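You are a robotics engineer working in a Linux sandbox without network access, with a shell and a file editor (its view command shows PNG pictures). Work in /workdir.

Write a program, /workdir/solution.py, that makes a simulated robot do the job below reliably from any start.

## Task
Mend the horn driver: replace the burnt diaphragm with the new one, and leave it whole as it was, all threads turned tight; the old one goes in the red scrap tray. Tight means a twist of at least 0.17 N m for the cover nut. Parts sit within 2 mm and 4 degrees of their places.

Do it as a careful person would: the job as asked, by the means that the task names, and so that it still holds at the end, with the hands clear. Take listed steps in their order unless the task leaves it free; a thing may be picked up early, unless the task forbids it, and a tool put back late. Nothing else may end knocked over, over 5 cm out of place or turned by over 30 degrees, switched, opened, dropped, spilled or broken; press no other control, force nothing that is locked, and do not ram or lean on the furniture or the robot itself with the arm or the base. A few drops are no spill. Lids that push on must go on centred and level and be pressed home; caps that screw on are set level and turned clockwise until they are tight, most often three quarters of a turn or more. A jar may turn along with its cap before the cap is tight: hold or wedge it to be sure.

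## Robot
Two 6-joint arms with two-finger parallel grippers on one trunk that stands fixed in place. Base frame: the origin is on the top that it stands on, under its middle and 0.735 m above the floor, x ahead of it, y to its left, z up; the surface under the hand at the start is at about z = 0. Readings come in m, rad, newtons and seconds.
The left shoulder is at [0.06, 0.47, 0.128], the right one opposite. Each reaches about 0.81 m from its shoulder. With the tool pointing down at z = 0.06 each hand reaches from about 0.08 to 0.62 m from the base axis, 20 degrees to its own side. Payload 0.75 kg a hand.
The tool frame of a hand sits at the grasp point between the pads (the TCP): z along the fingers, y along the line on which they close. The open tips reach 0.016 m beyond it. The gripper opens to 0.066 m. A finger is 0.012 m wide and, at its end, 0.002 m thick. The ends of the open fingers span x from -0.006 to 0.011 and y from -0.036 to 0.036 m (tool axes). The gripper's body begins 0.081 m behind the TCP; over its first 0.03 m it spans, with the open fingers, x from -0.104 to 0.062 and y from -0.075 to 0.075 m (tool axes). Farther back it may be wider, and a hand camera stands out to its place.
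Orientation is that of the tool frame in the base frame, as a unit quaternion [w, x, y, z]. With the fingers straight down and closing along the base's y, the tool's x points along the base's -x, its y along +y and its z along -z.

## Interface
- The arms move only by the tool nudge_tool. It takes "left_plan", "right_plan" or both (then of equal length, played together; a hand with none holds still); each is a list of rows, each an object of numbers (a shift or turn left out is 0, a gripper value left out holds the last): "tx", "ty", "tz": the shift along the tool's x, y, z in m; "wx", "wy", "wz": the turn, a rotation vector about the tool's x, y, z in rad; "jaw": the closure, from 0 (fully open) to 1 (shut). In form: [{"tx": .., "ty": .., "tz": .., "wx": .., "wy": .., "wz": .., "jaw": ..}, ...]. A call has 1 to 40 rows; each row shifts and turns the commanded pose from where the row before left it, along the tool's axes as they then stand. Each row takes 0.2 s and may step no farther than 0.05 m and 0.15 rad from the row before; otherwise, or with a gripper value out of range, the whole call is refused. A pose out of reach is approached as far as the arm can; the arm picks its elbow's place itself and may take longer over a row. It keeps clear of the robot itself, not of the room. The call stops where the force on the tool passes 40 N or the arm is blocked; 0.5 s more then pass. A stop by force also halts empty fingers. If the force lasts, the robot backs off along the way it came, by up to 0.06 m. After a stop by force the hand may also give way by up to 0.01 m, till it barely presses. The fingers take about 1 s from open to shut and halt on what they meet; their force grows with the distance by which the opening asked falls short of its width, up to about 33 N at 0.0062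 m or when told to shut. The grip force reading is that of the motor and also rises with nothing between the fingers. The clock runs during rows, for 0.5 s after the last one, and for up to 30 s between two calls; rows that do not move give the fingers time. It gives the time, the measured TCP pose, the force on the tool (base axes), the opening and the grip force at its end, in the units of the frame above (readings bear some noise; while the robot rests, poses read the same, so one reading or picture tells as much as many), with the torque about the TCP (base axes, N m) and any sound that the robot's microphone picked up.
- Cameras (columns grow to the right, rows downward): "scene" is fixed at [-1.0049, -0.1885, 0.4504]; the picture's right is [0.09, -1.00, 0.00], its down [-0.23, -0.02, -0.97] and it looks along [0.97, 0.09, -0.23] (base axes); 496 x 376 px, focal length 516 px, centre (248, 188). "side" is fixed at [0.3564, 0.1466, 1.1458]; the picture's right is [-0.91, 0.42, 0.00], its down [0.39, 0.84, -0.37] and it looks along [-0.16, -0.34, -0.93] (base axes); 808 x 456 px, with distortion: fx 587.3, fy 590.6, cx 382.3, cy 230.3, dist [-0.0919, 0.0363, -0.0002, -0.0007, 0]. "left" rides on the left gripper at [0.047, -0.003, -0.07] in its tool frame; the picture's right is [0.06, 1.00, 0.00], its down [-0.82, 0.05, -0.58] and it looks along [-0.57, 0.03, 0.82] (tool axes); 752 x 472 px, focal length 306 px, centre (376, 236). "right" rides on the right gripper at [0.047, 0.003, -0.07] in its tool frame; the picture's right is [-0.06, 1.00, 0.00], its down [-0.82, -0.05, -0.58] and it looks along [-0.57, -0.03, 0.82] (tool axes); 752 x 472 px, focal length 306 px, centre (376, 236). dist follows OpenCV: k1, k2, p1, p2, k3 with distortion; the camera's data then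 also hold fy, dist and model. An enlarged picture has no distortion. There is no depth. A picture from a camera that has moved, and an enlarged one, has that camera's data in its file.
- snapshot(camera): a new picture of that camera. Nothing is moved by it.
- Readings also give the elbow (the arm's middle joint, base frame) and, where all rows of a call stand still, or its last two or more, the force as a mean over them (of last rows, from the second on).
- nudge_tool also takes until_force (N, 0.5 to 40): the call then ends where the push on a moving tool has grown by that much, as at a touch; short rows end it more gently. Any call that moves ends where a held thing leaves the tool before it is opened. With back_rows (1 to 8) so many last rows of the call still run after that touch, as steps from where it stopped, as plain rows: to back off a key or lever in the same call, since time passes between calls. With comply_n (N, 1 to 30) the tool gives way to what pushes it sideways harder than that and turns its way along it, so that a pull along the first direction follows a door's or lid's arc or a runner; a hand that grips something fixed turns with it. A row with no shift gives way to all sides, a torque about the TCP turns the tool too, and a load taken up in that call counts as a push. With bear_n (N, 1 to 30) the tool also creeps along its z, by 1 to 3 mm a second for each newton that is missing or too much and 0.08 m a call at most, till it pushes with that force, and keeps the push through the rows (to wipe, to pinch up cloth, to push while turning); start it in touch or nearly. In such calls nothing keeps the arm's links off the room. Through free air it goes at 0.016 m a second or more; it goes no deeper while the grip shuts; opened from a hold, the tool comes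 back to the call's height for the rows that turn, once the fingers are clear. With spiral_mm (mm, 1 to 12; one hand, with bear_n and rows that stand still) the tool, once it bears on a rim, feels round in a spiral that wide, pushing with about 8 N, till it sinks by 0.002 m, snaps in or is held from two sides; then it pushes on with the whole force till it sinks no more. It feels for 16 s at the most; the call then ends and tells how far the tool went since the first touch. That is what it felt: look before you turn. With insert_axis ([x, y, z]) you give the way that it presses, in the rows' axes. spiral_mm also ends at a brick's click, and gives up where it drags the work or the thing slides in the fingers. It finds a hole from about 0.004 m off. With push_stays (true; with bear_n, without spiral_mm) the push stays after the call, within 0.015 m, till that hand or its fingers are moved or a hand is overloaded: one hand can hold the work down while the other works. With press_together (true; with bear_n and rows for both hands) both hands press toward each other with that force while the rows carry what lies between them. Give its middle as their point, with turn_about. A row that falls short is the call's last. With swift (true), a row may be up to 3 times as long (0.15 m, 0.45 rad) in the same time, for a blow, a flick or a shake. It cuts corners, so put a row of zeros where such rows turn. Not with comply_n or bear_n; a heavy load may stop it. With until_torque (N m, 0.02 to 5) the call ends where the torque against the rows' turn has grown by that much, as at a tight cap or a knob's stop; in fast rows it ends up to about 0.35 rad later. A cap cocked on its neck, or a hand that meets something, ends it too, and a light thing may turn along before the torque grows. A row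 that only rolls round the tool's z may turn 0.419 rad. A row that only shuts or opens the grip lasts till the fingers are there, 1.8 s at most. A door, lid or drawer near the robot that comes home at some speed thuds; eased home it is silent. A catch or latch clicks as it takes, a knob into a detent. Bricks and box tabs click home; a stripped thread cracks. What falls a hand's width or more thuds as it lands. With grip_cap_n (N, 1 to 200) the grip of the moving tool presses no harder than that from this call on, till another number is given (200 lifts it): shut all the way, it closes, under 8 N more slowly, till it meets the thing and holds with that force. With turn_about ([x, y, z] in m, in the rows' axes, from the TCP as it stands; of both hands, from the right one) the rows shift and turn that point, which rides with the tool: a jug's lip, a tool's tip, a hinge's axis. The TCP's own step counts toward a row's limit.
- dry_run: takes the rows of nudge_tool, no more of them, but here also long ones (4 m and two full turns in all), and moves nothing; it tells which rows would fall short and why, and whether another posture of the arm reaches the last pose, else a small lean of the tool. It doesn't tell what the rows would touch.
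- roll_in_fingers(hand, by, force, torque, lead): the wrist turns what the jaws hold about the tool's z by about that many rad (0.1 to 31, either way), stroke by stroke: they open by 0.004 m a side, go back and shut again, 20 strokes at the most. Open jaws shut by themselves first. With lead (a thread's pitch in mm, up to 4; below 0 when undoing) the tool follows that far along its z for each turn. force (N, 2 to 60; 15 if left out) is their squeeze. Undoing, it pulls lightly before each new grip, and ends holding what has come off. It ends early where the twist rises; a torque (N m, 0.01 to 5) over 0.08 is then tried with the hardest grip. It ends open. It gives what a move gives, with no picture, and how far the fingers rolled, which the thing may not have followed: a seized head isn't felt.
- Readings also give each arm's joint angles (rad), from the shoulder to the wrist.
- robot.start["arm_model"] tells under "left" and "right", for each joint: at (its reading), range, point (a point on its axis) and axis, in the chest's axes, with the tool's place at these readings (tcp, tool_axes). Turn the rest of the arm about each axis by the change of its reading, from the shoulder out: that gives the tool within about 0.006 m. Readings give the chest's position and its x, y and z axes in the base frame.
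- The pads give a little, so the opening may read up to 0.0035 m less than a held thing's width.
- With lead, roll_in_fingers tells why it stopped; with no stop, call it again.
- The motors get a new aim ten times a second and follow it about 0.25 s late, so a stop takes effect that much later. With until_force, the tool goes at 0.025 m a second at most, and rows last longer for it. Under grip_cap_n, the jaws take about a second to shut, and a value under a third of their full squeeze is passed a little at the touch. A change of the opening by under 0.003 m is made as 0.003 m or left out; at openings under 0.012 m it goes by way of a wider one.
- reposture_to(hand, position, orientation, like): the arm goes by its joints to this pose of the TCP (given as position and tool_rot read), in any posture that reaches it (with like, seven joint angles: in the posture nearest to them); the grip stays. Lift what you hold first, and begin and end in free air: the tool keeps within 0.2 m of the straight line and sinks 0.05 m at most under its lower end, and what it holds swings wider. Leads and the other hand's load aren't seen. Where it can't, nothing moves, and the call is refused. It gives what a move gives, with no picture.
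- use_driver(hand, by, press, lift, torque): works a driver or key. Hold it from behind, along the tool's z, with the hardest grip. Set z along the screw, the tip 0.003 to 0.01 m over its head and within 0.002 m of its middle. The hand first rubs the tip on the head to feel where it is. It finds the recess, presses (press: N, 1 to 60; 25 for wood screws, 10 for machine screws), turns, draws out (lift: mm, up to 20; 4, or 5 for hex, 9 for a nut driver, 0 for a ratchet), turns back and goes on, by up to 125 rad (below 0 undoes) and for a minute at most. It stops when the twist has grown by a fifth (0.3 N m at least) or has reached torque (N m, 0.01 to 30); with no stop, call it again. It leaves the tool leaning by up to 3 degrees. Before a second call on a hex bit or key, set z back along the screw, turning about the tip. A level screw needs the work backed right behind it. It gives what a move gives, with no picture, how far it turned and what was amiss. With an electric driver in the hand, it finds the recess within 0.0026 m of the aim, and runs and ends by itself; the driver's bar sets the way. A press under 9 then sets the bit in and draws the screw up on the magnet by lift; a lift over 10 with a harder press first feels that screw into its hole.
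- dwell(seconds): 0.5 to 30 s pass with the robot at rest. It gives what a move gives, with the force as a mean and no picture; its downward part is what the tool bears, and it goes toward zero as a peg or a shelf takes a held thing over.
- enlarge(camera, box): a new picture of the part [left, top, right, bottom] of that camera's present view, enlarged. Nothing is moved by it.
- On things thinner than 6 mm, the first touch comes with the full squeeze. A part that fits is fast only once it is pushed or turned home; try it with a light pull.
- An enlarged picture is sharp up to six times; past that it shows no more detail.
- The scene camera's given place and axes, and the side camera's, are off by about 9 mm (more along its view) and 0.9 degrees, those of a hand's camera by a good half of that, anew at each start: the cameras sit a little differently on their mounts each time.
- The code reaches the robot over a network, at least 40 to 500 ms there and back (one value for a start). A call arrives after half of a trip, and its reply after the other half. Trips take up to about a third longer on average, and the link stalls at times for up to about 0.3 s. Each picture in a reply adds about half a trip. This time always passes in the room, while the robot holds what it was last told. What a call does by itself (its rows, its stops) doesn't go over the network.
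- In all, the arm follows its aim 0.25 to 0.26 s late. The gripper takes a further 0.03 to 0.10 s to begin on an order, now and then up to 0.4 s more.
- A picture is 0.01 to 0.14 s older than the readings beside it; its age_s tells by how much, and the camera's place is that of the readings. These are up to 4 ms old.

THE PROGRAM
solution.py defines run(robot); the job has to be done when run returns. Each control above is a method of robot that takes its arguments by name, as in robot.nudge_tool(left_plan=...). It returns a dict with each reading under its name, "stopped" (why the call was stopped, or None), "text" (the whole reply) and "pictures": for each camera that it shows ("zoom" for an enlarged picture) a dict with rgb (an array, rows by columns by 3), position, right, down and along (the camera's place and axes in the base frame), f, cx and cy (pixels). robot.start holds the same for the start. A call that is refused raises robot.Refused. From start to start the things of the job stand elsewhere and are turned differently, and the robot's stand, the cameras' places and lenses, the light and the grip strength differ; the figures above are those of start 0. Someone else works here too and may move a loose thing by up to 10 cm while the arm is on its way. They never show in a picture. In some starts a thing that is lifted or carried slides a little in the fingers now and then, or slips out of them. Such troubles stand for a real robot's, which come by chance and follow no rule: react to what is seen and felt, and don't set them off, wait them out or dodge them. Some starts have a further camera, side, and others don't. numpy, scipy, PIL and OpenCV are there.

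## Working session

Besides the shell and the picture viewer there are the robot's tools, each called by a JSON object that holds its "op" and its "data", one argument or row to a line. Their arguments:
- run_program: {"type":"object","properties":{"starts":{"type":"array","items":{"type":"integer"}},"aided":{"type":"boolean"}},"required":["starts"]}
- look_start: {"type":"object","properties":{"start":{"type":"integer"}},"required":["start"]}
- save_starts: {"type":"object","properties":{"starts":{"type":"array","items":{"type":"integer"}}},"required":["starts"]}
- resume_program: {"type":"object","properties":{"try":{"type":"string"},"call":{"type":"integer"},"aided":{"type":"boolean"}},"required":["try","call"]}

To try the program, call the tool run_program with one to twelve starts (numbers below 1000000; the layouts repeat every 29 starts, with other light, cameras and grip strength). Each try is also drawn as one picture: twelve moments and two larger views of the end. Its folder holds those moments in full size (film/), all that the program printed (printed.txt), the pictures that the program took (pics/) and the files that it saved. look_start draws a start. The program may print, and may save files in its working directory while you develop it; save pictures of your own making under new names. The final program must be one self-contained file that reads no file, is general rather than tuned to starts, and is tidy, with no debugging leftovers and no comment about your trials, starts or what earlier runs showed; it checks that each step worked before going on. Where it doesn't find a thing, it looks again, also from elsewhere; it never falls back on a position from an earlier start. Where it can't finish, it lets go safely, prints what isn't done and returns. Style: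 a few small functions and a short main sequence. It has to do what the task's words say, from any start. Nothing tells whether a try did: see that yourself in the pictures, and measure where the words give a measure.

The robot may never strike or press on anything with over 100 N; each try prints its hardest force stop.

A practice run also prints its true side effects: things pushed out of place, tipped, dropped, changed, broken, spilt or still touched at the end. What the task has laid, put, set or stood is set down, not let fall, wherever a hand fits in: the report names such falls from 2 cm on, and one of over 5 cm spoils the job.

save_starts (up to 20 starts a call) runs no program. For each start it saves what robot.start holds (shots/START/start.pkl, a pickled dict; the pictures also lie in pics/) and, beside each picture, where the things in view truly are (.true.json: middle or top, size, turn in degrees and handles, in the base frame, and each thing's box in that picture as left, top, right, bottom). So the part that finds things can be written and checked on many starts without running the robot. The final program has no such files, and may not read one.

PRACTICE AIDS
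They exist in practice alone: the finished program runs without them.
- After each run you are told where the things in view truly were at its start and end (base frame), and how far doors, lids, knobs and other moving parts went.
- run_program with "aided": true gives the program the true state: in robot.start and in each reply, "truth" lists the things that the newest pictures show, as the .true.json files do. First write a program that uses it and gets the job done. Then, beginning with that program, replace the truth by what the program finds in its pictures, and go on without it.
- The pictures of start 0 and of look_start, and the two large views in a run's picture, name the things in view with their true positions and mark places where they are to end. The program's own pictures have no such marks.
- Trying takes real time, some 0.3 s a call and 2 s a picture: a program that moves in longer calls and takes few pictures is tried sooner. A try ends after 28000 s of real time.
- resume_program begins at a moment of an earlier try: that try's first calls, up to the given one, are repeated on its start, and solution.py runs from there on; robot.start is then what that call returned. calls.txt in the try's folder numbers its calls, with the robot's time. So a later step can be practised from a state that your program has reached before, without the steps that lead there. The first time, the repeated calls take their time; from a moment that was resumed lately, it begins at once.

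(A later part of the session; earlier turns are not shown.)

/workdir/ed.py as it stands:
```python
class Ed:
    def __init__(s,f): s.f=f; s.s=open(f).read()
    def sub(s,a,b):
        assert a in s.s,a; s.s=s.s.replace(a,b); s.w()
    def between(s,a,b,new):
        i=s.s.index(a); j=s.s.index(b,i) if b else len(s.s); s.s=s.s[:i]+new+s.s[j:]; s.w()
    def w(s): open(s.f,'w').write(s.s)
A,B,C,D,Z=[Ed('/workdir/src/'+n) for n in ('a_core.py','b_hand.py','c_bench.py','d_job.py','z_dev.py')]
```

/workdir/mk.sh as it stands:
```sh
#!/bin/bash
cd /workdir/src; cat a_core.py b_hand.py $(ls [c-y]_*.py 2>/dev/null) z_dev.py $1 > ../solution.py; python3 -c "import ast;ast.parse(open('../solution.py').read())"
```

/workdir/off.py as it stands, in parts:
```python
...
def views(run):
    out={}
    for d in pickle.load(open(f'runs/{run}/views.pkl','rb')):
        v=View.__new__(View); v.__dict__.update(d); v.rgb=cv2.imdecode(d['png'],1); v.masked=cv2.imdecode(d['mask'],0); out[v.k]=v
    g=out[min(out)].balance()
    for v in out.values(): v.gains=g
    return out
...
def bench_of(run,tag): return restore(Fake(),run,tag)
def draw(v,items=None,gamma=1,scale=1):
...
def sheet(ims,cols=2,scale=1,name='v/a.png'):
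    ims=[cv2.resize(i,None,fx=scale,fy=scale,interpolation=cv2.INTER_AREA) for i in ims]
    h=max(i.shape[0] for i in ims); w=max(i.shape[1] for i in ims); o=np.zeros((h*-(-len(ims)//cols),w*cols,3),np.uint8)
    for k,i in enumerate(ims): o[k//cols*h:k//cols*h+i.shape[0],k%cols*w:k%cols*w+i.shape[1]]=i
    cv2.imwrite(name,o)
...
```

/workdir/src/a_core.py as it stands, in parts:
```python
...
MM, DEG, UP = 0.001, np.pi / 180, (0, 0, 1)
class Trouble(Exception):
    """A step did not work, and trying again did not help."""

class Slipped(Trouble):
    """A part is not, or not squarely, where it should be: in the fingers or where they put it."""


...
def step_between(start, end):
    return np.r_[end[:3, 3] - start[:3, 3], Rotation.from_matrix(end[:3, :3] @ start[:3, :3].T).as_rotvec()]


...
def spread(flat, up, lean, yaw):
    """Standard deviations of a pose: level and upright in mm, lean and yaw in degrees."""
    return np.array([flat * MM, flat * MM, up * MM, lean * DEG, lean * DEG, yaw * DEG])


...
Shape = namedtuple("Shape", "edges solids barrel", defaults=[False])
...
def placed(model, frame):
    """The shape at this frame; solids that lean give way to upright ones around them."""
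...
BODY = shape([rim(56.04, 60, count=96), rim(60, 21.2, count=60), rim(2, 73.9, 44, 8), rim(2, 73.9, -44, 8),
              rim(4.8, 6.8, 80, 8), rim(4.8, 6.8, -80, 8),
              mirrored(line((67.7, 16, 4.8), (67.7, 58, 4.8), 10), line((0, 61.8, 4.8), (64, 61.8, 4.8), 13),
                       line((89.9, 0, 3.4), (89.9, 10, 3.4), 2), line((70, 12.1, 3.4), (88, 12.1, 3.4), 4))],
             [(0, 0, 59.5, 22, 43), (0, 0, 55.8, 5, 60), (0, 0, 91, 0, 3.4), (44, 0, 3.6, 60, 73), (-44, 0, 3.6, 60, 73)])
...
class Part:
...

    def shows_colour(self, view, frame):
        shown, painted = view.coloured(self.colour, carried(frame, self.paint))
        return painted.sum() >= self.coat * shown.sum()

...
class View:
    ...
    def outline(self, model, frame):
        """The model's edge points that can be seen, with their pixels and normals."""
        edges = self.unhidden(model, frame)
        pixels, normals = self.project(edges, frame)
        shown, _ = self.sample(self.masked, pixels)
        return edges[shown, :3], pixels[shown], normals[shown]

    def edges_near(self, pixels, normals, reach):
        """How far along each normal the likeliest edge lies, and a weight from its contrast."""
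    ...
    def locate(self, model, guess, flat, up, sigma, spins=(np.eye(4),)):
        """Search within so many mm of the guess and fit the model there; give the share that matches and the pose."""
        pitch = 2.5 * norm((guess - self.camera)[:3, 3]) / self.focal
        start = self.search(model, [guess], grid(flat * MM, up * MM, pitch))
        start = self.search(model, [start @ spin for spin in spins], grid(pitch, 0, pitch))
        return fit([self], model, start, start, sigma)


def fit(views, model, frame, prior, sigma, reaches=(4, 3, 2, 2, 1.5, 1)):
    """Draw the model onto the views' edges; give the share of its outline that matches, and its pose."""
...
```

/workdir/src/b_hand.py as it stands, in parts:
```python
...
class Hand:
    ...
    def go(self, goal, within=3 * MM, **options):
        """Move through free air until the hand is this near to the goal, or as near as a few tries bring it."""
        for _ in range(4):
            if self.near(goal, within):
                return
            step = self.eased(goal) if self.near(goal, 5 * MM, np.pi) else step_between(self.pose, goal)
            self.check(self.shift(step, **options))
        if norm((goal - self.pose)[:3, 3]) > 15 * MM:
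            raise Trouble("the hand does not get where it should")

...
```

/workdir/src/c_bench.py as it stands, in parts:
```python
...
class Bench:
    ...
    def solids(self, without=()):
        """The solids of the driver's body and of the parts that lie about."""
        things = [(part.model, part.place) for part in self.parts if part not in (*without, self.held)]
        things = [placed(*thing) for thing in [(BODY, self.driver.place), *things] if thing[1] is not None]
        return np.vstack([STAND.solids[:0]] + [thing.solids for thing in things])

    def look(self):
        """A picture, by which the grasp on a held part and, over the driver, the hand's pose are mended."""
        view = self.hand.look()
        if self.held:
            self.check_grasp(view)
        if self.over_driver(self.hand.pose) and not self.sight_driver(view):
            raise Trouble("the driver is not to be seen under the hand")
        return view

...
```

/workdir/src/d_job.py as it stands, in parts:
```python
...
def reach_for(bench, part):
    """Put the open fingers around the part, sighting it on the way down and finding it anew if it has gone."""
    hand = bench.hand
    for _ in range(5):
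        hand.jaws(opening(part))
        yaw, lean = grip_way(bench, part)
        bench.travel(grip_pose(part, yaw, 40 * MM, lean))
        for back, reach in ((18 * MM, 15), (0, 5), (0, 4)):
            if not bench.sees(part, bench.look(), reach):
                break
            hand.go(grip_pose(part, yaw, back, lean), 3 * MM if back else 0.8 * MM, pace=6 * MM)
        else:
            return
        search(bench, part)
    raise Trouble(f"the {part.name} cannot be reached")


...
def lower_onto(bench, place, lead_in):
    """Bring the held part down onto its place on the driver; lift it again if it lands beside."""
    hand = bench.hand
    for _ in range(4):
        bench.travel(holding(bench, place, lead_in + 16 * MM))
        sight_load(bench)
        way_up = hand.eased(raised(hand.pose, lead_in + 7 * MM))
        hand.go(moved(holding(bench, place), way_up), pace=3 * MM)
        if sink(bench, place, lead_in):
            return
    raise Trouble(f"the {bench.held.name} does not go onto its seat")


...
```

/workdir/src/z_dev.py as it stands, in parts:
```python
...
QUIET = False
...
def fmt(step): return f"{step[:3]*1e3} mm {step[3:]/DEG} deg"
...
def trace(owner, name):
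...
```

View /workdir/v/a.png

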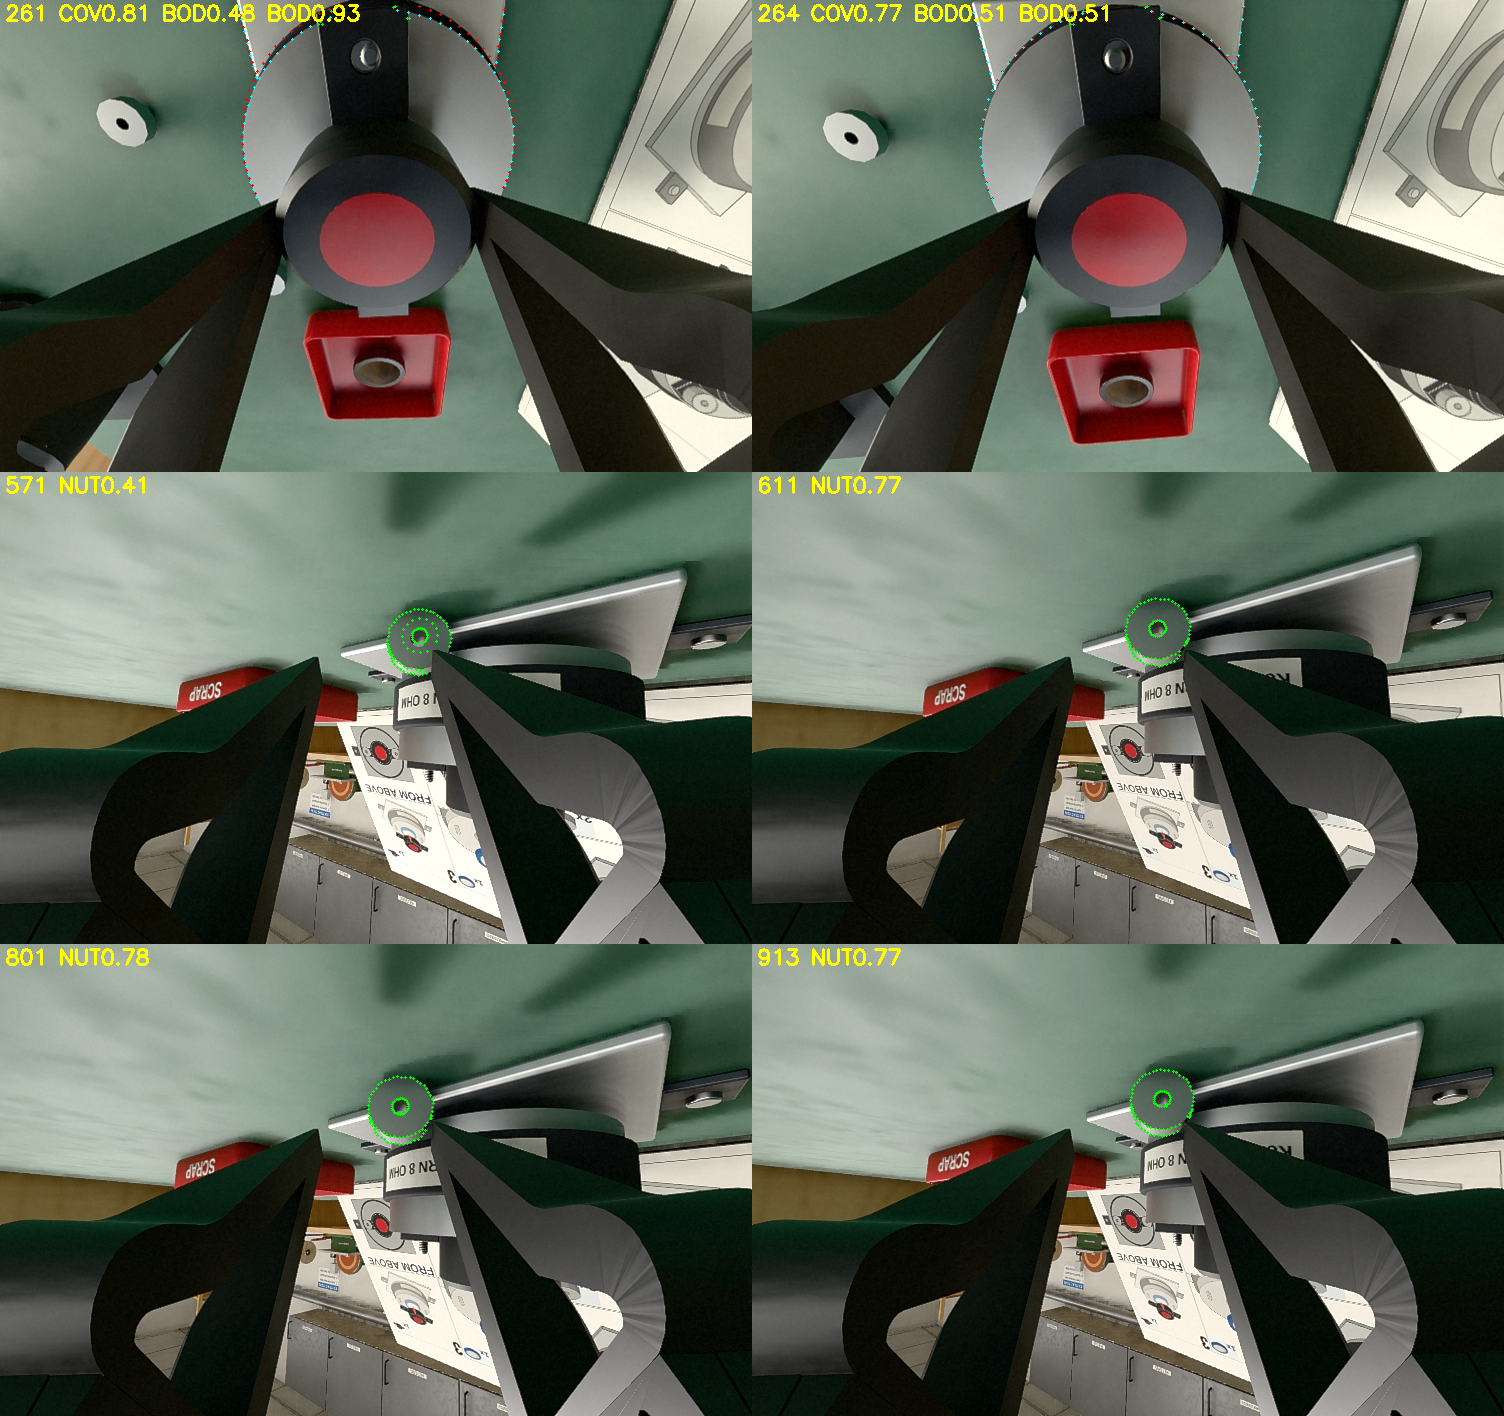

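```bash
cd /workdir && export OMP_NUM_THREADS=1 && cat > /tmp/a.py <<'E'
exec(open('off.py').read()); QUIET=True
V=views('024_start202'); b=bench_of('024_start202',5)
for k in (261,264):
    v=V[k]
    for n,f,m,w in v.fits:
        if n=='BODY':
            F=v.camera@f; print(k,round(m,2),fmt(step_between(b.driver.place,F)))
v=V[264]; F=v.camera@v.fits[-1][1]
place=b.driver.place; b.held=b.cover
body = Shape(BODY.edges, placed(Shape(BODY.edges, b.solids()), inv(place)).solids)
P,px,nn=v.outline(body,F); d,w=v.edges_near(px,nn,2)
print(len(P)); print(np.c_[px,P[:,2]*1e3,d,w].round(1).tolist())
print('from prior',fit([v],body,place,place,spread(3,3,.7,.7))[0])
im=draw(v,[(body,F)],0.8,4)[:900,800:2200]
sheet([im],1)
E
python3 /tmp/a.py
```

```text
261 0.48 [-1.16  1.32  0.05] mm [-0.3  -0.29  0.22] deg
261 0.93 [ 0.  0. -0.] mm [0. 0. 0.] deg
264 0.51 [-0.8   1.34 -0.35] mm [ 0.19 -0.03  0.01] deg
264 0.51 [-0.74  1.46 -0.42] mm [ 0.39 -0.12  0.23] deg
61
[[500.5, 187.0, 60.0, -1.2, 1.0], [503.0, 179.0, 60.0, -0.8, 1.0], [505.0, 170.7, 60.0, -0.7, 1.0], [506.5, 162.2, 60.0, -0.1, 1.0], [507.5, 153.5, 60.0, -0.1, 1.0], [507.9, 144.6, 60.0, 0.4, 1.0], [507.7, 135.6, 60.0, 0.5, 1.0], [506.9, 126.4, 60.0, 1.1, 1.0], [505.4, 117.2, 60.0, 1.2, 1.0], [503.2, 108.0, 60.0, 1.8, 1.0], [500.3, 98.8, 60.0, 1.9, 1.0], [496.6, 89.7, 60.0, 2.4, 1.0], [492.3, 80.7, 60.0, 2.5, 1.0], [487.2, 71.9, 60.0, 3.2, 1.0], [481.3, 63.4, 60.0, 1.8, 1.0], [474.7, 55.3, 60.0, 1.5, 1.0], [467.4, 47.6, 60.0, 0.9, 1.0], [459.4, 40.3, 60.0, 0.2, 1.0], [450.7, 33.7, 60.0, -0.3, 1.0], [441.4, 27.6, 60.0, -1.2, 1.0], [431.5, 22.3, 60.0, -1.6, 1.0], [421.1, 17.7, 60.0, -2.4, 1.0], [410.3, 14.0, 60.0, -2.5, 1.0], [399.1, 11.1, 60.0, -3.6, 0.4], [329.7, 13.2, 60.0, -0.3, 0.5], [318.7, 16.8, 60.0, -4.5, 0.0],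 [308.0, 21.3, 60.0, -2.7, 1.0], [297.8, 26.6, 60.0, -2.7, 1.0], [288.2, 32.6, 60.0, -1.8, 1.0], [279.1, 39.3, 60.0, -1.5, 1.0], [270.7, 46.7, 60.0, -0.6, 1.0], [263.0, 54.5, 60.0, -0.0, 1.0], [256.1, 62.9, 60.0, 0.8, 1.0], [249.9, 71.6, 60.0, 1.3, 1.0], [244.5, 80.7, 60.0, 1.7, 1.0], [239.9, 90.0, 60.0, 3.3, 1.0], [236.1, 99.4, 60.0, 2.8, 1.0], [233.0, 109.0, 60.0, 2.7, 1.0], [230.8, 118.6, 60.0, 2.0, 1.0], [229.2, 128.2, 60.0, 2.0, 1.0], [228.4, 137.7, 60.0, 1.3, 1.0], [228.2, 147.1, 60.0, 1.3, 1.0], [228.7, 156.3, 60.0, 0.8, 1.0], [229.8, 165.3, 60.0, 0.7, 1.0], [231.5, 174.1, 60.0, 0.1, 1.0], [233.8, 182.6, 60.0, 0.1, 1.0], [236.6, 190.8, 60.0, -0.5, 1.0], [239.8, 198.7, 60.0, -0.5, 1.0], [484.2, 66.6, 4.8, -0.3, 1.0], [485.5, 55.4, 4.8, -0.2, 1.0], [486.9, 43.8, 4.8, -0.0, 1.0], [488.3, 31.7, 4.8, -0.2, 1.0], [489.8, 19.2, 4.8, 0.0, 1.0], [491.3, 6.3, 4.8, -0.2, 1.0], [240.9, 84.3, 4.8, 0.3, 1.0], [238.0, 73.4, 4.8, 0.3, 1.0], [234.9, 62.0, 4.8, 0.2, 1.0], [231.7, 50.3, 4.8, 0.1, 1.0], [228.4, 38.1, 4.8, 0.1, 1.0], [224.9, 25.4, 4.8, -0.0, 1.0], [221.4, 12.3, 4.8, -0.1, 1.0]]
from prior 0.9661016949152542
```

```bash
cd /workdir && export OMP_NUM_THREADS=1 && cat > /tmp/e7.py <<'E'
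from ed import *
A.sub('''        return fit([self], model, start, start, sigma)
''','''        return max((fit([self], model, frame, frame, sigma) for frame in (start, guess)), key=itemgetter(0))
''')
A.sub('''class Slipped(Trouble):
    """A part is not, or not squarely, where it should be: in the fingers or where they put it."""
''','''class Mishap(Trouble):
    """A step went wrong in a way that another try may mend."""
''')
for X in (B,C,D): X.sub('Slipped','Mishap')
A.sub('''        return painted.sum() >= self.coat * shown.sum()''','''        return self.colour is is_metal or painted.sum() >= self.coat * shown.sum()''')
A.sub('''    def shows_colour(self, view, frame):
''','''    def shows_colour(self, view, frame):
        """Whether the picture has the part's colour at this pose; bare metal may mirror any colour."""
''')
B.sub('raise Trouble("the hand does not get','raise Mishap("the hand does not get')
B.sub('''raise Mishap("the part slipped out") if "left the tool" in stopped else Trouble("the hand met something")''','''raise Mishap("the part slipped out" if "left the tool" in stopped else "the hand met something")''')
C.sub('raise Trouble("the driver is not to be seen under','raise Mishap("the driver is not to be seen under')
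D.sub('raise Trouble(f"the {bench.held.name} does not go onto','raise Mishap(f"the {bench.held.name} does not go onto')
D.sub('((18 * MM, 15), (0, 5), (0, 4))','((18 * MM, 20), (0, 5), (0, 4))')
D.sub('''        except Mishap as slip:
            print(slip)
    raise Trouble(f"the {part.name} keeps slipping")''','''        except Mishap as mishap:
            print(mishap)
    raise Trouble(f"every try with the {part.name} went wrong")''')
E
PYTHONPATH=. python3 /tmp/e7.py; sed -i 's/Slipped/Mishap/g' src/t1*.py; grep -n "Mishap" runs/024_start203/trace.txt | head -2; grep -n -B12 -A16 "sits askew" runs/024_start203/trace.txt | cut -c1-160 | head -60; ./mk.sh t12.py
```

```text
113-200 release  t 464.6 [ 368.94 -303.38   30.15] yaw 44 lean 2 F [0.3, -0.1, 1.1] gap 0.0619
114-    202 sees DIAPHRAGM 10 0.94 [ 0.03  1.07 -0.7 ] mm [-0.68  1.35  0.  ] deg at [ 370.12 -301.46    4.04]
115-202 set_down  t 466.5 [ 362.04 -308.18   57.35] yaw 44 lean 1 F [-0.1, 0.3, -3.4] gap 0.0619
116-CHECKPOINT 4 202
117-===== 5 fit the new diaphragm real 675 cpu 33
118-211 travel  t 480.9 [ 53.14 -96.48  63.15] yaw -17 lean 12 F [-0.2, 1.3, -3.6] gap 0.0619
119-    212 sees DIAPHRAGM 15 0.99 [ 0.68 -4.6   0.7 ] mm [-0.95  1.02  0.  ] deg at [ 44.42 -97.21   0.7 ]
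120-    214 sees DIAPHRAGM 5 0.96 [0.06 0.43 0.18] mm [-0.18  0.47 -0.01] deg at [ 44.48 -96.78   0.88]
121-    219 sees DIAPHRAGM 4 0.93 [ 0.63  0.45 -0.45] mm [-0.15 -1.16  0.02] deg at [ 45.11 -96.32   0.44]
122-219 reach_for new diaphragm t 488.3 [ 47.64 -96.18  27.05] yaw -17 lean 12 F [0.3, 1.3, -0.6] gap 0.0619
123-220 grip new diaphragm t 490.5 [ 47.24 -98.18  27.05] yaw -17 lean 12 F [-0.3, 1.6, 0.4] gap 0.0479
124-    222 check_grasp DIAPHRAGM 4 0.93 [-0.22 -1.45  0.25] mm [ 0.56 -0.58  0.01] deg at [  45.01 -100.15   20.07]
125:the new diaphragm sits askew in the fingers
126-228 travel  t 503.9 [  72.44 -146.08   55.95] yaw -17 lean 13 F [-1.0, -3.7, -0.7] gap 0.0479
127-    229 check_grasp DIAPHRAGM 4 0.91 [ 0.01  0.03 -0.01] mm [ 0.08 -0.13  0.  ] deg at [  69.62 -146.13   29.6 ]
128-    232 check_grasp DIAPHRAGM 4 0.96 [-0.05 -0.12  0.56] mm [-0.82  0.2   0.01] deg at [  70.84 -142.4     0.87]
129-233 release  t 511.0 [  73.44 -144.58   22.55] yaw -17 lean 13 F [0.2, 1.1, 2.6] gap 0.0618
130-    235 sees DIAPHRAGM 10 1.0 [-0.81 -2.22 -0.24] mm [-0.91  0.04  0.01] deg at [  70.03 -144.62    0.63]
131-235 set_down  t 512.9 [  79.94 -152.38   50.25] yaw -17 lean 12 F [-1.1, 0.9, -4.1] gap 0.0618
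132-235 recover new diaphragm t 512.9 [  79.94 -152.38   50.25] yaw -17 lean 12 F [-1.1, 0.9, -4.1] gap 0.0618
133-239 travel  t 518.2 [  69.94 -144.78   64.65] yaw -17 lean 0 F [-0.1, 0.1, -3.3] gap 0.0618
134-    240 sees DIAPHRAGM 15 0.91 [-0.66 -1.63 -0.87] mm [ 0.24  0.24 -0.01] deg at [  69.37 -146.25   -0.24]
135-    243 sees DIAPHRAGM 5 0.9 [1.35 0.62 0.41] mm [ 0.14 -0.62  0.  ] deg at [  70.72 -145.63    0.17]
136-    245 sees DIAPHRAGM 4 0.85 [0.21 0.48 0.12] mm [ 0.07 -0.37 -0.  ] deg at [  70.94 -145.15    0.29]
137-245 reach_for new diaphragm t 523.3 [  70.84 -145.18   26.65] yaw -17 lean 0 F [-0.1, 0.8, 2.6] gap 0.0618
138-246 grip new diaphragm t 525.3 [  71.04 -145.38   26.15] yaw -17 lean 0 F [-0.2, -1.3, 3.4] gap 0.0477
139-    248 check_grasp DIAPHRAGM 4 0.87 [ 0.17 -0.43 -0.09] mm [-0.24  0.11 -0.01] deg at [  71.01 -145.93   18.39]
140-252 travel  t 533.9 [ 214.94 -146.88   99.65] yaw -45 lean 0 F [-0.2, 1.6, 1.8] gap 0.0477
141-    253 check_grasp DIAPHRAGM 4 0.89 [ 0.03 -0.08 -0.13] mm [-0.29  0.04  0.  ] deg at [ 214.76 -146.99   73.56]
```

```bash
cd /workdir && export OMP_NUM_THREADS=1 && cat > /tmp/st.py <<'E'
import sys,re,glob,numpy as np,collections
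S=collections.defaultdict(list)
for f in sorted(glob.glob(f'runs/{sys.argv[1]}_*/trace.txt')):
    for l in open(f):
        m=re.match(r'\s+(\d+) (sees|check_grasp|sight_driver) (\w+) (\d+) ([\d.]+)',l)
        if m: S[m[2],m[3],int(m[4])].append((float(m[5]),f.split('/')[1][4:],m[1]))
for k,v in sorted(S.items()): v.sort(); print(k,len(v),'median',v[len(v)//2][0],v[:4])
E
python3 /tmp/st.py 024; grep -h felt runs/024_start20[0-3]/trace.txt | cut -c1-170 | tail -12
```

```text
('check_grasp', 'COVER', 4) 158 median 0.83 [(0.67, 'start107', '304'), (0.69, 'start107', '184'), (0.7, 'start107', '302'), (0.7, 'start207', '181')]
('check_grasp', 'DIAPHRAGM', 4) 156 median 0.85 [(0.75, 'start200', '182'), (0.75, 'start207', '247'), (0.78, 'start107', '220'), (0.78, 'start206', '227')]
('check_grasp', 'NUT', 4) 193 median 0.96 [(0.79, 'start107', '76'), (0.8, 'start204', '116'), (0.81, 'start107', '336'), (0.81, 'start12', '126')]
('sees', 'COVER', 4) 24 median 0.81 [(0.72, 'start107', '181'), (0.74, 'start207', '167'), (0.75, 'start107', '279'), (0.77, 'start205', '271')]
('sees', 'COVER', 5) 24 median 0.81 [(0.65, 'start207', '162'), (0.73, 'start107', '178'), (0.76, 'start107', '274'), (0.77, 'start12', '145')]
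('sees', 'COVER', 6) 11 median 0.82 [(0.79, 'start107', '309'), (0.8, 'start205', '298'), (0.8, 'start207', '308'), (0.81, 'start200', '284')]
('sees', 'COVER', 10) 13 median 0.81 [(0.7, 'start207', '187'), (0.74, 'start12', '166'), (0.78, 'start206', '173'), (0.79, 'start107', '195')]
('sees', 'COVER', 15) 24 median 0.81 [(0.67, 'start207', '160'), (0.72, 'start107', '176'), (0.77, 'start200', '137'), (0.79, 'start107', '272')]
('sees', 'DIAPHRAGM', 4) 25 median 0.91 [(0.78, 'start206', '222'), (0.84, 'start202', '186'), (0.85, 'start200', '172'), (0.85, 'start203', '183')]
('sees', 'DIAPHRAGM', 5) 25 median 0.93 [(0.65, 'start206', '217'), (0.84, 'start203', '179'), (0.88, 'start207', '197'), (0.89, 'start202', '184')]
('sees', 'DIAPHRAGM', 6) 12 median 0.82 [(0.78, 'start200', '246'), (0.81, 'start12', '237'), (0.81, 'start201', '231'), (0.81, 'start206', '253')]
('sees', 'DIAPHRAGM', 10) 13 median 0.86 [(0.77, 'start207', '220'), (0.78, 'start200', '189'), (0.8, 'start107', '227'), (0.8, 'start4', '208')]
('sees', 'DIAPHRAGM', 15) 26 median 0.92 [(0.02, 'start200', '197'), (0.83, 'start206', '215'), (0.88, 'start206', '180'), (0.88, 'start4', '182')]
('sees', 'NUT', 4) 610 median 0.89 [(0.73, 'start12', '547'), (0.74, 'start107', '125'), (0.74, 'start207', '100'), (0.76, 'start107', '363')]
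('sees', 'NUT', 5) 22 median 0.86 [(0.71, 'start107', '318'), (0.73, 'start207', '443'), (0.8, 'start207', '317'), (0.81, 'start204', '281')]
('sees', 'NUT', 10) 24 median 0.89 [(0.74, 'start107', '115'), (0.74, 'start207', '91'), (0.83, 'start201', '83'), (0.86, 'start4', '150')]
('sees', 'NUT', 15) 29 median 0.86 [(0.09, 'start74', '510'), (0.25, 'start74', '717'), (0.41, 'start74', '571'), (0.66, 'start207', '315')]
('sees', 'TRAY', 15) 12 median 1.0 [(0.73, 'start201', '187'), (0.78, 'start74', '206'), (0.79, 'start207', '213'), (0.82, 'start206', '199')]
('sight_driver', 'BODY', 4) 8 median 0.62 [(0.48, 'start202', '261'), (0.51, 'start202', '264'), (0.61, 'start107', '60'), (0.62, 'start107', '399')]
('sight_driver', 'BODY', 24) 6 median 0.64 [(0.51, 'start202', '264'), (0.62, 'start107', '69'), (0.63, 'start107', '46'), (0.64, 'start107', '399')]
felt 0.023 [ 0.    0.    0.02 -0.   -0.01  0.03  0.02  0.01  0.08  0.12  0.11  0.1 ]
felt 0.022 [ 0.    0.    0.14  0.2   0.17  0.19  0.24  0.24  0.19  0.08 -0.    0.1   0.1   0.19  0.23  0.27  0.3 ]
felt -0.012 [0.   0.   0.06 0.02 0.05 0.03 0.04 0.06 0.02 0.  ]
felt -0.002 [ 0.    0.    0.    0.05  0.05  0.08 -0.01  0.03  0.05  0.06  0.04]
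felt 0.005 [ 0.    0.    0.06  0.07 -0.    0.03  0.05  0.02  0.06  0.04]
felt 0.035 [ 0.    0.   -0.03 -0.01 -0.01  0.   -0.03 -0.04  0.04  0.04]
felt 0.015 [0.   0.   0.07 0.   0.04 0.07 0.18 0.19 0.26 0.3 ]
felt 0.01 [0.   0.   0.   0.01 0.09 0.02 0.02 0.05 0.03 0.02 0.05]
felt -0.015 [0.   0.   0.02 0.04 0.04 0.06 0.09 0.04 0.06 0.04 0.1 ]
felt -0.02 [0.   0.   0.04 0.08 0.08 0.05 0.09 0.1  0.01 0.09 0.1  0.08 0.06 0.06 0.07]
felt 0.018 [ 0.    0.    0.   -0.02 -0.02  0.    0.    0.    0.08  0.05  0.11]
felt -0.002 [0.   0.   0.14 0.15 0.18 0.21 0.22 0.24 0.3 ]
```

{"op": "run_program", "data": {
  "starts": [210,211,212,213,214,215,216,217,218],
  "aided": true
}}

```text
start 210: the program ran to its end; ended at 0 s after 0 calls; force stops 0; side effects: none; picture: runs/025_start210/film.png
truly, at the start (base frame, m): new diaphragm middle [0.018, -0.1, 0.011], turned -148.0 degrees; back cover middle [0.145, -0.074, 0.073], turned -45.0 degrees; cover nut middle [0.114, -0.043, 0.072], turned -45.0 degrees; cover nut middle [0.176, -0.105, 0.072], turned -45.0 degrees; red scrap tray top [0.293, -0.237, 0.004], turned -45.0 degrees; red scrap tray middle [0.293, -0.237, 0.015], turned -45.0 degrees; leaflet middle [0.377, -0.011, 0.133], turned -54.0 degrees
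truly, at the end (base frame, m): new diaphragm middle [0.018, -0.1, 0.011], turned -148.0 degrees; back cover middle [0.145, -0.074, 0.073], turned -45.0 degrees; cover nut middle [0.114, -0.043, 0.072], turned -45.0 degrees; cover nut middle [0.176, -0.105, 0.072], turned -45.0 degrees; red scrap tray top [0.293, -0.237, 0.004], turned -45.0 degrees; red scrap tray middle [0.293, -0.237, 0.015], turned -45.0 degrees; leaflet middle [0.377, -0.011, 0.133], turned -54.0 degrees
NameError: name 'T0' is not defined

start 211: the program ran to its end; ended at 0 s after 0 calls; force stops 0; side effects: none; picture: runs/025_start211/film.png
truly, at the start (base frame, m): new diaphragm middle [0.118, -0.027, 0.011], turned -136.0 degrees; back cover middle [0.216, -0.145, 0.073], turned -45.0 degrees; cover nut middle [0.185, -0.114, 0.072], turned -45.0 degrees; cover nut middle [0.247, -0.176, 0.072], turned -45.0 degrees; red scrap tray top [0.364, -0.308, 0.004], turned -45.0 degrees; red scrap tray middle [0.364, -0.308, 0.015], turned -45.0 degrees
truly, at the end (base frame, m): new diaphragm middle [0.118, -0.027, 0.011], turned -136.0 degrees; back cover middle [0.216, -0.145, 0.073], turned -45.0 degrees; cover nut middle [0.185, -0.114, 0.072], turned -45.0 degrees; cover nut middle [0.247, -0.176, 0.072], turned -45.0 degrees; red scrap tray top [0.364, -0.308, 0.004], turned -45.0 degrees; red scrap tray middle [0.364, -0.308, 0.015], turned -45.0 degrees
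NameError: name 'T0' is not defined

start 212: the program ran to its end; ended at 0 s after 0 calls; force stops 0; side effects: none; picture: runs/025_start212/film.png
truly, at the start (base frame, m): new diaphragm middle [0.132, -0.044, 0.011], turned 147.0 degrees; back cover middle [0.216, -0.145, 0.073], turned -45.0 degrees; cover nut middle [0.185, -0.114, 0.072], turned -45.0 degrees; cover nut middle [0.247, -0.176, 0.072], turned -45.0 degrees; red scrap tray top [0.364, -0.308, 0.004], turned -45.0 degrees; red scrap tray middle [0.364, -0.308, 0.015], turned -45.0 degrees; leaflet middle [0.361, 0.003, 0.133], turned -36.0 degrees
truly, at the end (base frame, m): new diaphragm middle [0.132, -0.044, 0.011], turned 147.0 degrees; back cover middle [0.216, -0.145, 0.073], turned -45.0 degrees; cover nut middle [0.185, -0.114, 0.072], turned -45.0 degrees; cover nut middle [0.247, -0.176, 0.072], turned -45.0 degrees; red scrap tray top [0.364, -0.308, 0.004], turned -45.0 degrees; red scrap tray middle [0.364, -0.308, 0.015], turned -45.0 degrees; leaflet middle [0.361, 0.003, 0.133], turned -36.0 degrees
NameError: name 'T0' is not defined

start 213: the program ran to its end; ended at 0 s after 0 calls; force stops 0; side effects: none; picture: runs/025_start213/film.png
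truly, at the start (base frame, m): new diaphragm middle [0.05, -0.104, 0.011], turned 60.0 degrees; back cover middle [0.216, -0.145, 0.073], turned -45.0 degrees; cover nut middle [0.185, -0.114, 0.072], turned -45.0 degrees; cover nut middle [0.247, -0.176, 0.072], turned -45.0 degrees; red scrap tray top [0.364, -0.308, 0.004], turned -45.0 degrees; red scrap tray middle [0.364, -0.308, 0.015], turned -45.0 degrees; leaflet middle [0.449, -0.037, 0.133], turned -43.0 degrees
truly, at the end (base frame, m): new diaphragm middle [0.05, -0.104, 0.011], turned 60.0 degrees; back cover middle [0.216, -0.145, 0.073], turned -45.0 degrees; cover nut middle [0.185, -0.114, 0.072], turned -45.0 degrees; cover nut middle [0.247, -0.176, 0.072], turned -45.0 degrees; red scrap tray top [0.364, -0.308, 0.004], turned -45.0 degrees; red scrap tray middle [0.364, -0.308, 0.015], turned -45.0 degrees; leaflet middle [0.449, -0.037, 0.133], turned -43.0 degrees
NameError: name 'T0' is not defined

start 214: the program ran to its end; ended at 0 s after 0 calls; force stops 0; side effects: none; picture: runs/025_start214/film.png
truly, at the start (base frame, m): new diaphragm middle [0.109, -0.049, 0.011], turned -87.0 degrees; back cover middle [0.216, -0.145, 0.073], turned -45.0 degrees; cover nut middle [0.185, -0.114, 0.072], turned -45.0 degrees; cover nut middle [0.247, -0.176, 0.072], turned -45.0 degrees; red scrap tray top [0.364, -0.308, 0.004], turned -45.0 degrees; red scrap tray middle [0.364, -0.308, 0.015], turned -45.0 degrees; leaflet middle [0.378, -0.054, 0.133], turned -44.0 degrees
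truly, at the end (base frame, m): new diaphragm middle [0.109, -0.049, 0.011], turned -87.0 degrees; back cover middle [0.216, -0.145, 0.073], turned -45.0 degrees; cover nut middle [0.185, -0.114, 0.072], turned -45.0 degrees; cover nut middle [0.247, -0.176, 0.072], turned -45.0 degrees; red scrap tray top [0.364, -0.308, 0.004], turned -45.0 degrees; red scrap tray middle [0.364, -0.308, 0.015], turned -45.0 degrees; leaflet middle [0.378, -0.054, 0.133], turned -44.0 degrees
NameError: name 'T0' is not defined

start 215: the program ran to its end; ended at 0 s after 0 calls; force stops 0; side effects: none; picture: runs/025_start215/film.png
truly, at the start (base frame, m): new diaphragm middle [0.044, -0.125, 0.011], turned -153.0 degrees; back cover middle [0.145, -0.074, 0.073], turned -45.0 degrees; cover nut middle [0.114, -0.043, 0.072], turned -45.0 degrees; cover nut middle [0.176, -0.105, 0.072], turned -45.0 degrees; red scrap tray top [0.293, -0.237, 0.004], turned -45.0 degrees; red scrap tray middle [0.293, -0.237, 0.015], turned -45.0 degrees
truly, at the end (base frame, m): new diaphragm middle [0.044, -0.125, 0.011], turned -153.0 degrees; back cover middle [0.145, -0.074, 0.073], turned -45.0 degrees; cover nut middle [0.114, -0.043, 0.072], turned -45.0 degrees; cover nut middle [0.176, -0.105, 0.072], turned -45.0 degrees; red scrap tray top [0.293, -0.237, 0.004], turned -45.0 degrees; red scrap tray middle [0.293, -0.237, 0.015], turned -45.0 degrees
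NameError: name 'T0' is not defined

start 216: the program ran to its end; ended at 0 s after 0 calls; force stops 0; side effects: none; picture: runs/025_start216/film.png
truly, at the start (base frame, m): new diaphragm middle [0.12, -0.029, 0.011], turned -67.0 degrees; back cover middle [0.216, -0.145, 0.073], turned -45.0 degrees; cover nut middle [0.185, -0.114, 0.072], turned -45.0 degrees; cover nut middle [0.247, -0.176, 0.072], turned -45.0 degrees; red scrap tray top [0.364, -0.308, 0.004], turned -45.0 degrees; red scrap tray middle [0.364, -0.308, 0.015], turned -45.0 degrees; leaflet middle [0.316, 0.092, 0.133], turned -58.0 degrees
truly, at the end (base frame, m): new diaphragm middle [0.12, -0.029, 0.011], turned -67.0 degrees; back cover middle [0.216, -0.145, 0.073], turned -45.0 degrees; cover nut middle [0.185, -0.114, 0.072], turned -45.0 degrees; cover nut middle [0.247, -0.176, 0.072], turned -45.0 degrees; red scrap tray top [0.364, -0.308, 0.004], turned -45.0 degrees; red scrap tray middle [0.364, -0.308, 0.015], turned -45.0 degrees; leaflet middle [0.316, 0.092, 0.133], turned -58.0 degrees
NameError: name 'T0' is not defined

start 217: the program ran to its end; ended at 0 s after 0 calls; force stops 0; side effects: none; picture: runs/025_start217/film.png
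truly, at the start (base frame, m): new diaphragm middle [0.089, -0.228, 0.011], turned -108.0 degrees; back cover middle [0.145, -0.074, 0.073], turned -45.0 degrees; cover nut middle [0.114, -0.043, 0.072], turned -45.0 degrees; cover nut middle [0.176, -0.105, 0.072], turned -45.0 degrees; red scrap tray top [0.293, -0.237, 0.004], turned -45.0 degrees; red scrap tray middle [0.293, -0.237, 0.015], turned -45.0 degrees
truly, at the end (base frame, m): new diaphragm middle [0.089, -0.228, 0.011], turned -108.0 degrees; back cover middle [0.145, -0.074, 0.073], turned -45.0 degrees; cover nut middle [0.114, -0.043, 0.072], turned -45.0 degrees; cover nut middle [0.176, -0.105, 0.072], turned -45.0 degrees; red scrap tray top [0.293, -0.237, 0.004], turned -45.0 degrees; red scrap tray middle [0.293, -0.237, 0.015], turned -45.0 degrees
NameError: name 'T0' is not defined

start 218: the program ran to its end; ended at 0 s after 0 calls; force stops 0; side effects: none; picture: runs/025_start218/film.png
truly, at the start (base frame, m): new diaphragm middle [0.069, -0.112, 0.011], turned 42.0 degrees; back cover middle [0.216, -0.145, 0.073], turned -45.0 degrees; cover nut middle [0.185, -0.114, 0.072], turned -45.0 degrees; cover nut middle [0.247, -0.176, 0.072], turned -45.0 degrees; red scrap tray top [0.364, -0.308, 0.004], turned -45.0 degrees; red scrap tray middle [0.364, -0.308, 0.015], turned -45.0 degrees; leaflet middle [0.369, -0.014, 0.133], turned -40.0 degrees
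truly, at the end (base frame, m): new diaphragm middle [0.069, -0.112, 0.011], turned 42.0 degrees; back cover middle [0.216, -0.145, 0.073], turned -45.0 degrees; cover nut middle [0.185, -0.114, 0.072], turned -45.0 degrees; cover nut middle [0.247, -0.176, 0.072], turned -45.0 degrees; red scrap tray top [0.364, -0.308, 0.004], turned -45.0 degrees; red scrap tray middle [0.364, -0.308, 0.015], turned -45.0 degrees; leaflet middle [0.369, -0.014, 0.133], turned -40.0 degrees
NameError: name 'T0' is not defined
```

```bash
cd /workdir && echo "T0 = time.time()" >> src/z_dev.py && cat > /tmp/names.py <<'E'
import ast,sys,builtins
src=open(sys.argv[1]).read(); t=ast.parse(src)
defined=set(dir(builtins)); used=set()
for n in ast.walk(t):
    if isinstance(n,(ast.FunctionDef,ast.ClassDef)): defined.add(n.name)
    elif isinstance(n,ast.arg): defined.add(n.arg)
    elif isinstance(n,ast.alias): defined.add((n.asname or n.name).split('.')[0])
    elif isinstance(n,ast.ExceptHandler) and n.name: defined.add(n.name)
    elif isinstance(n,ast.Name): (used if isinstance(n.ctx,ast.Load) else defined).add(n.id)
    elif isinstance(n,ast.Attribute): used.add('.'+n.attr)
print('undefined',sorted(u for u in used-defined if u[0]!='.'))
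if len(sys.argv)>2: print('unused',sorted(d for d in defined-used-set(dir(builtins)) if '.'+d not in used))
E
echo 'python3 /tmp/names.py ../solution.py' >> mk.sh; ./mk.sh t12.py
```

```text
undefined []
```

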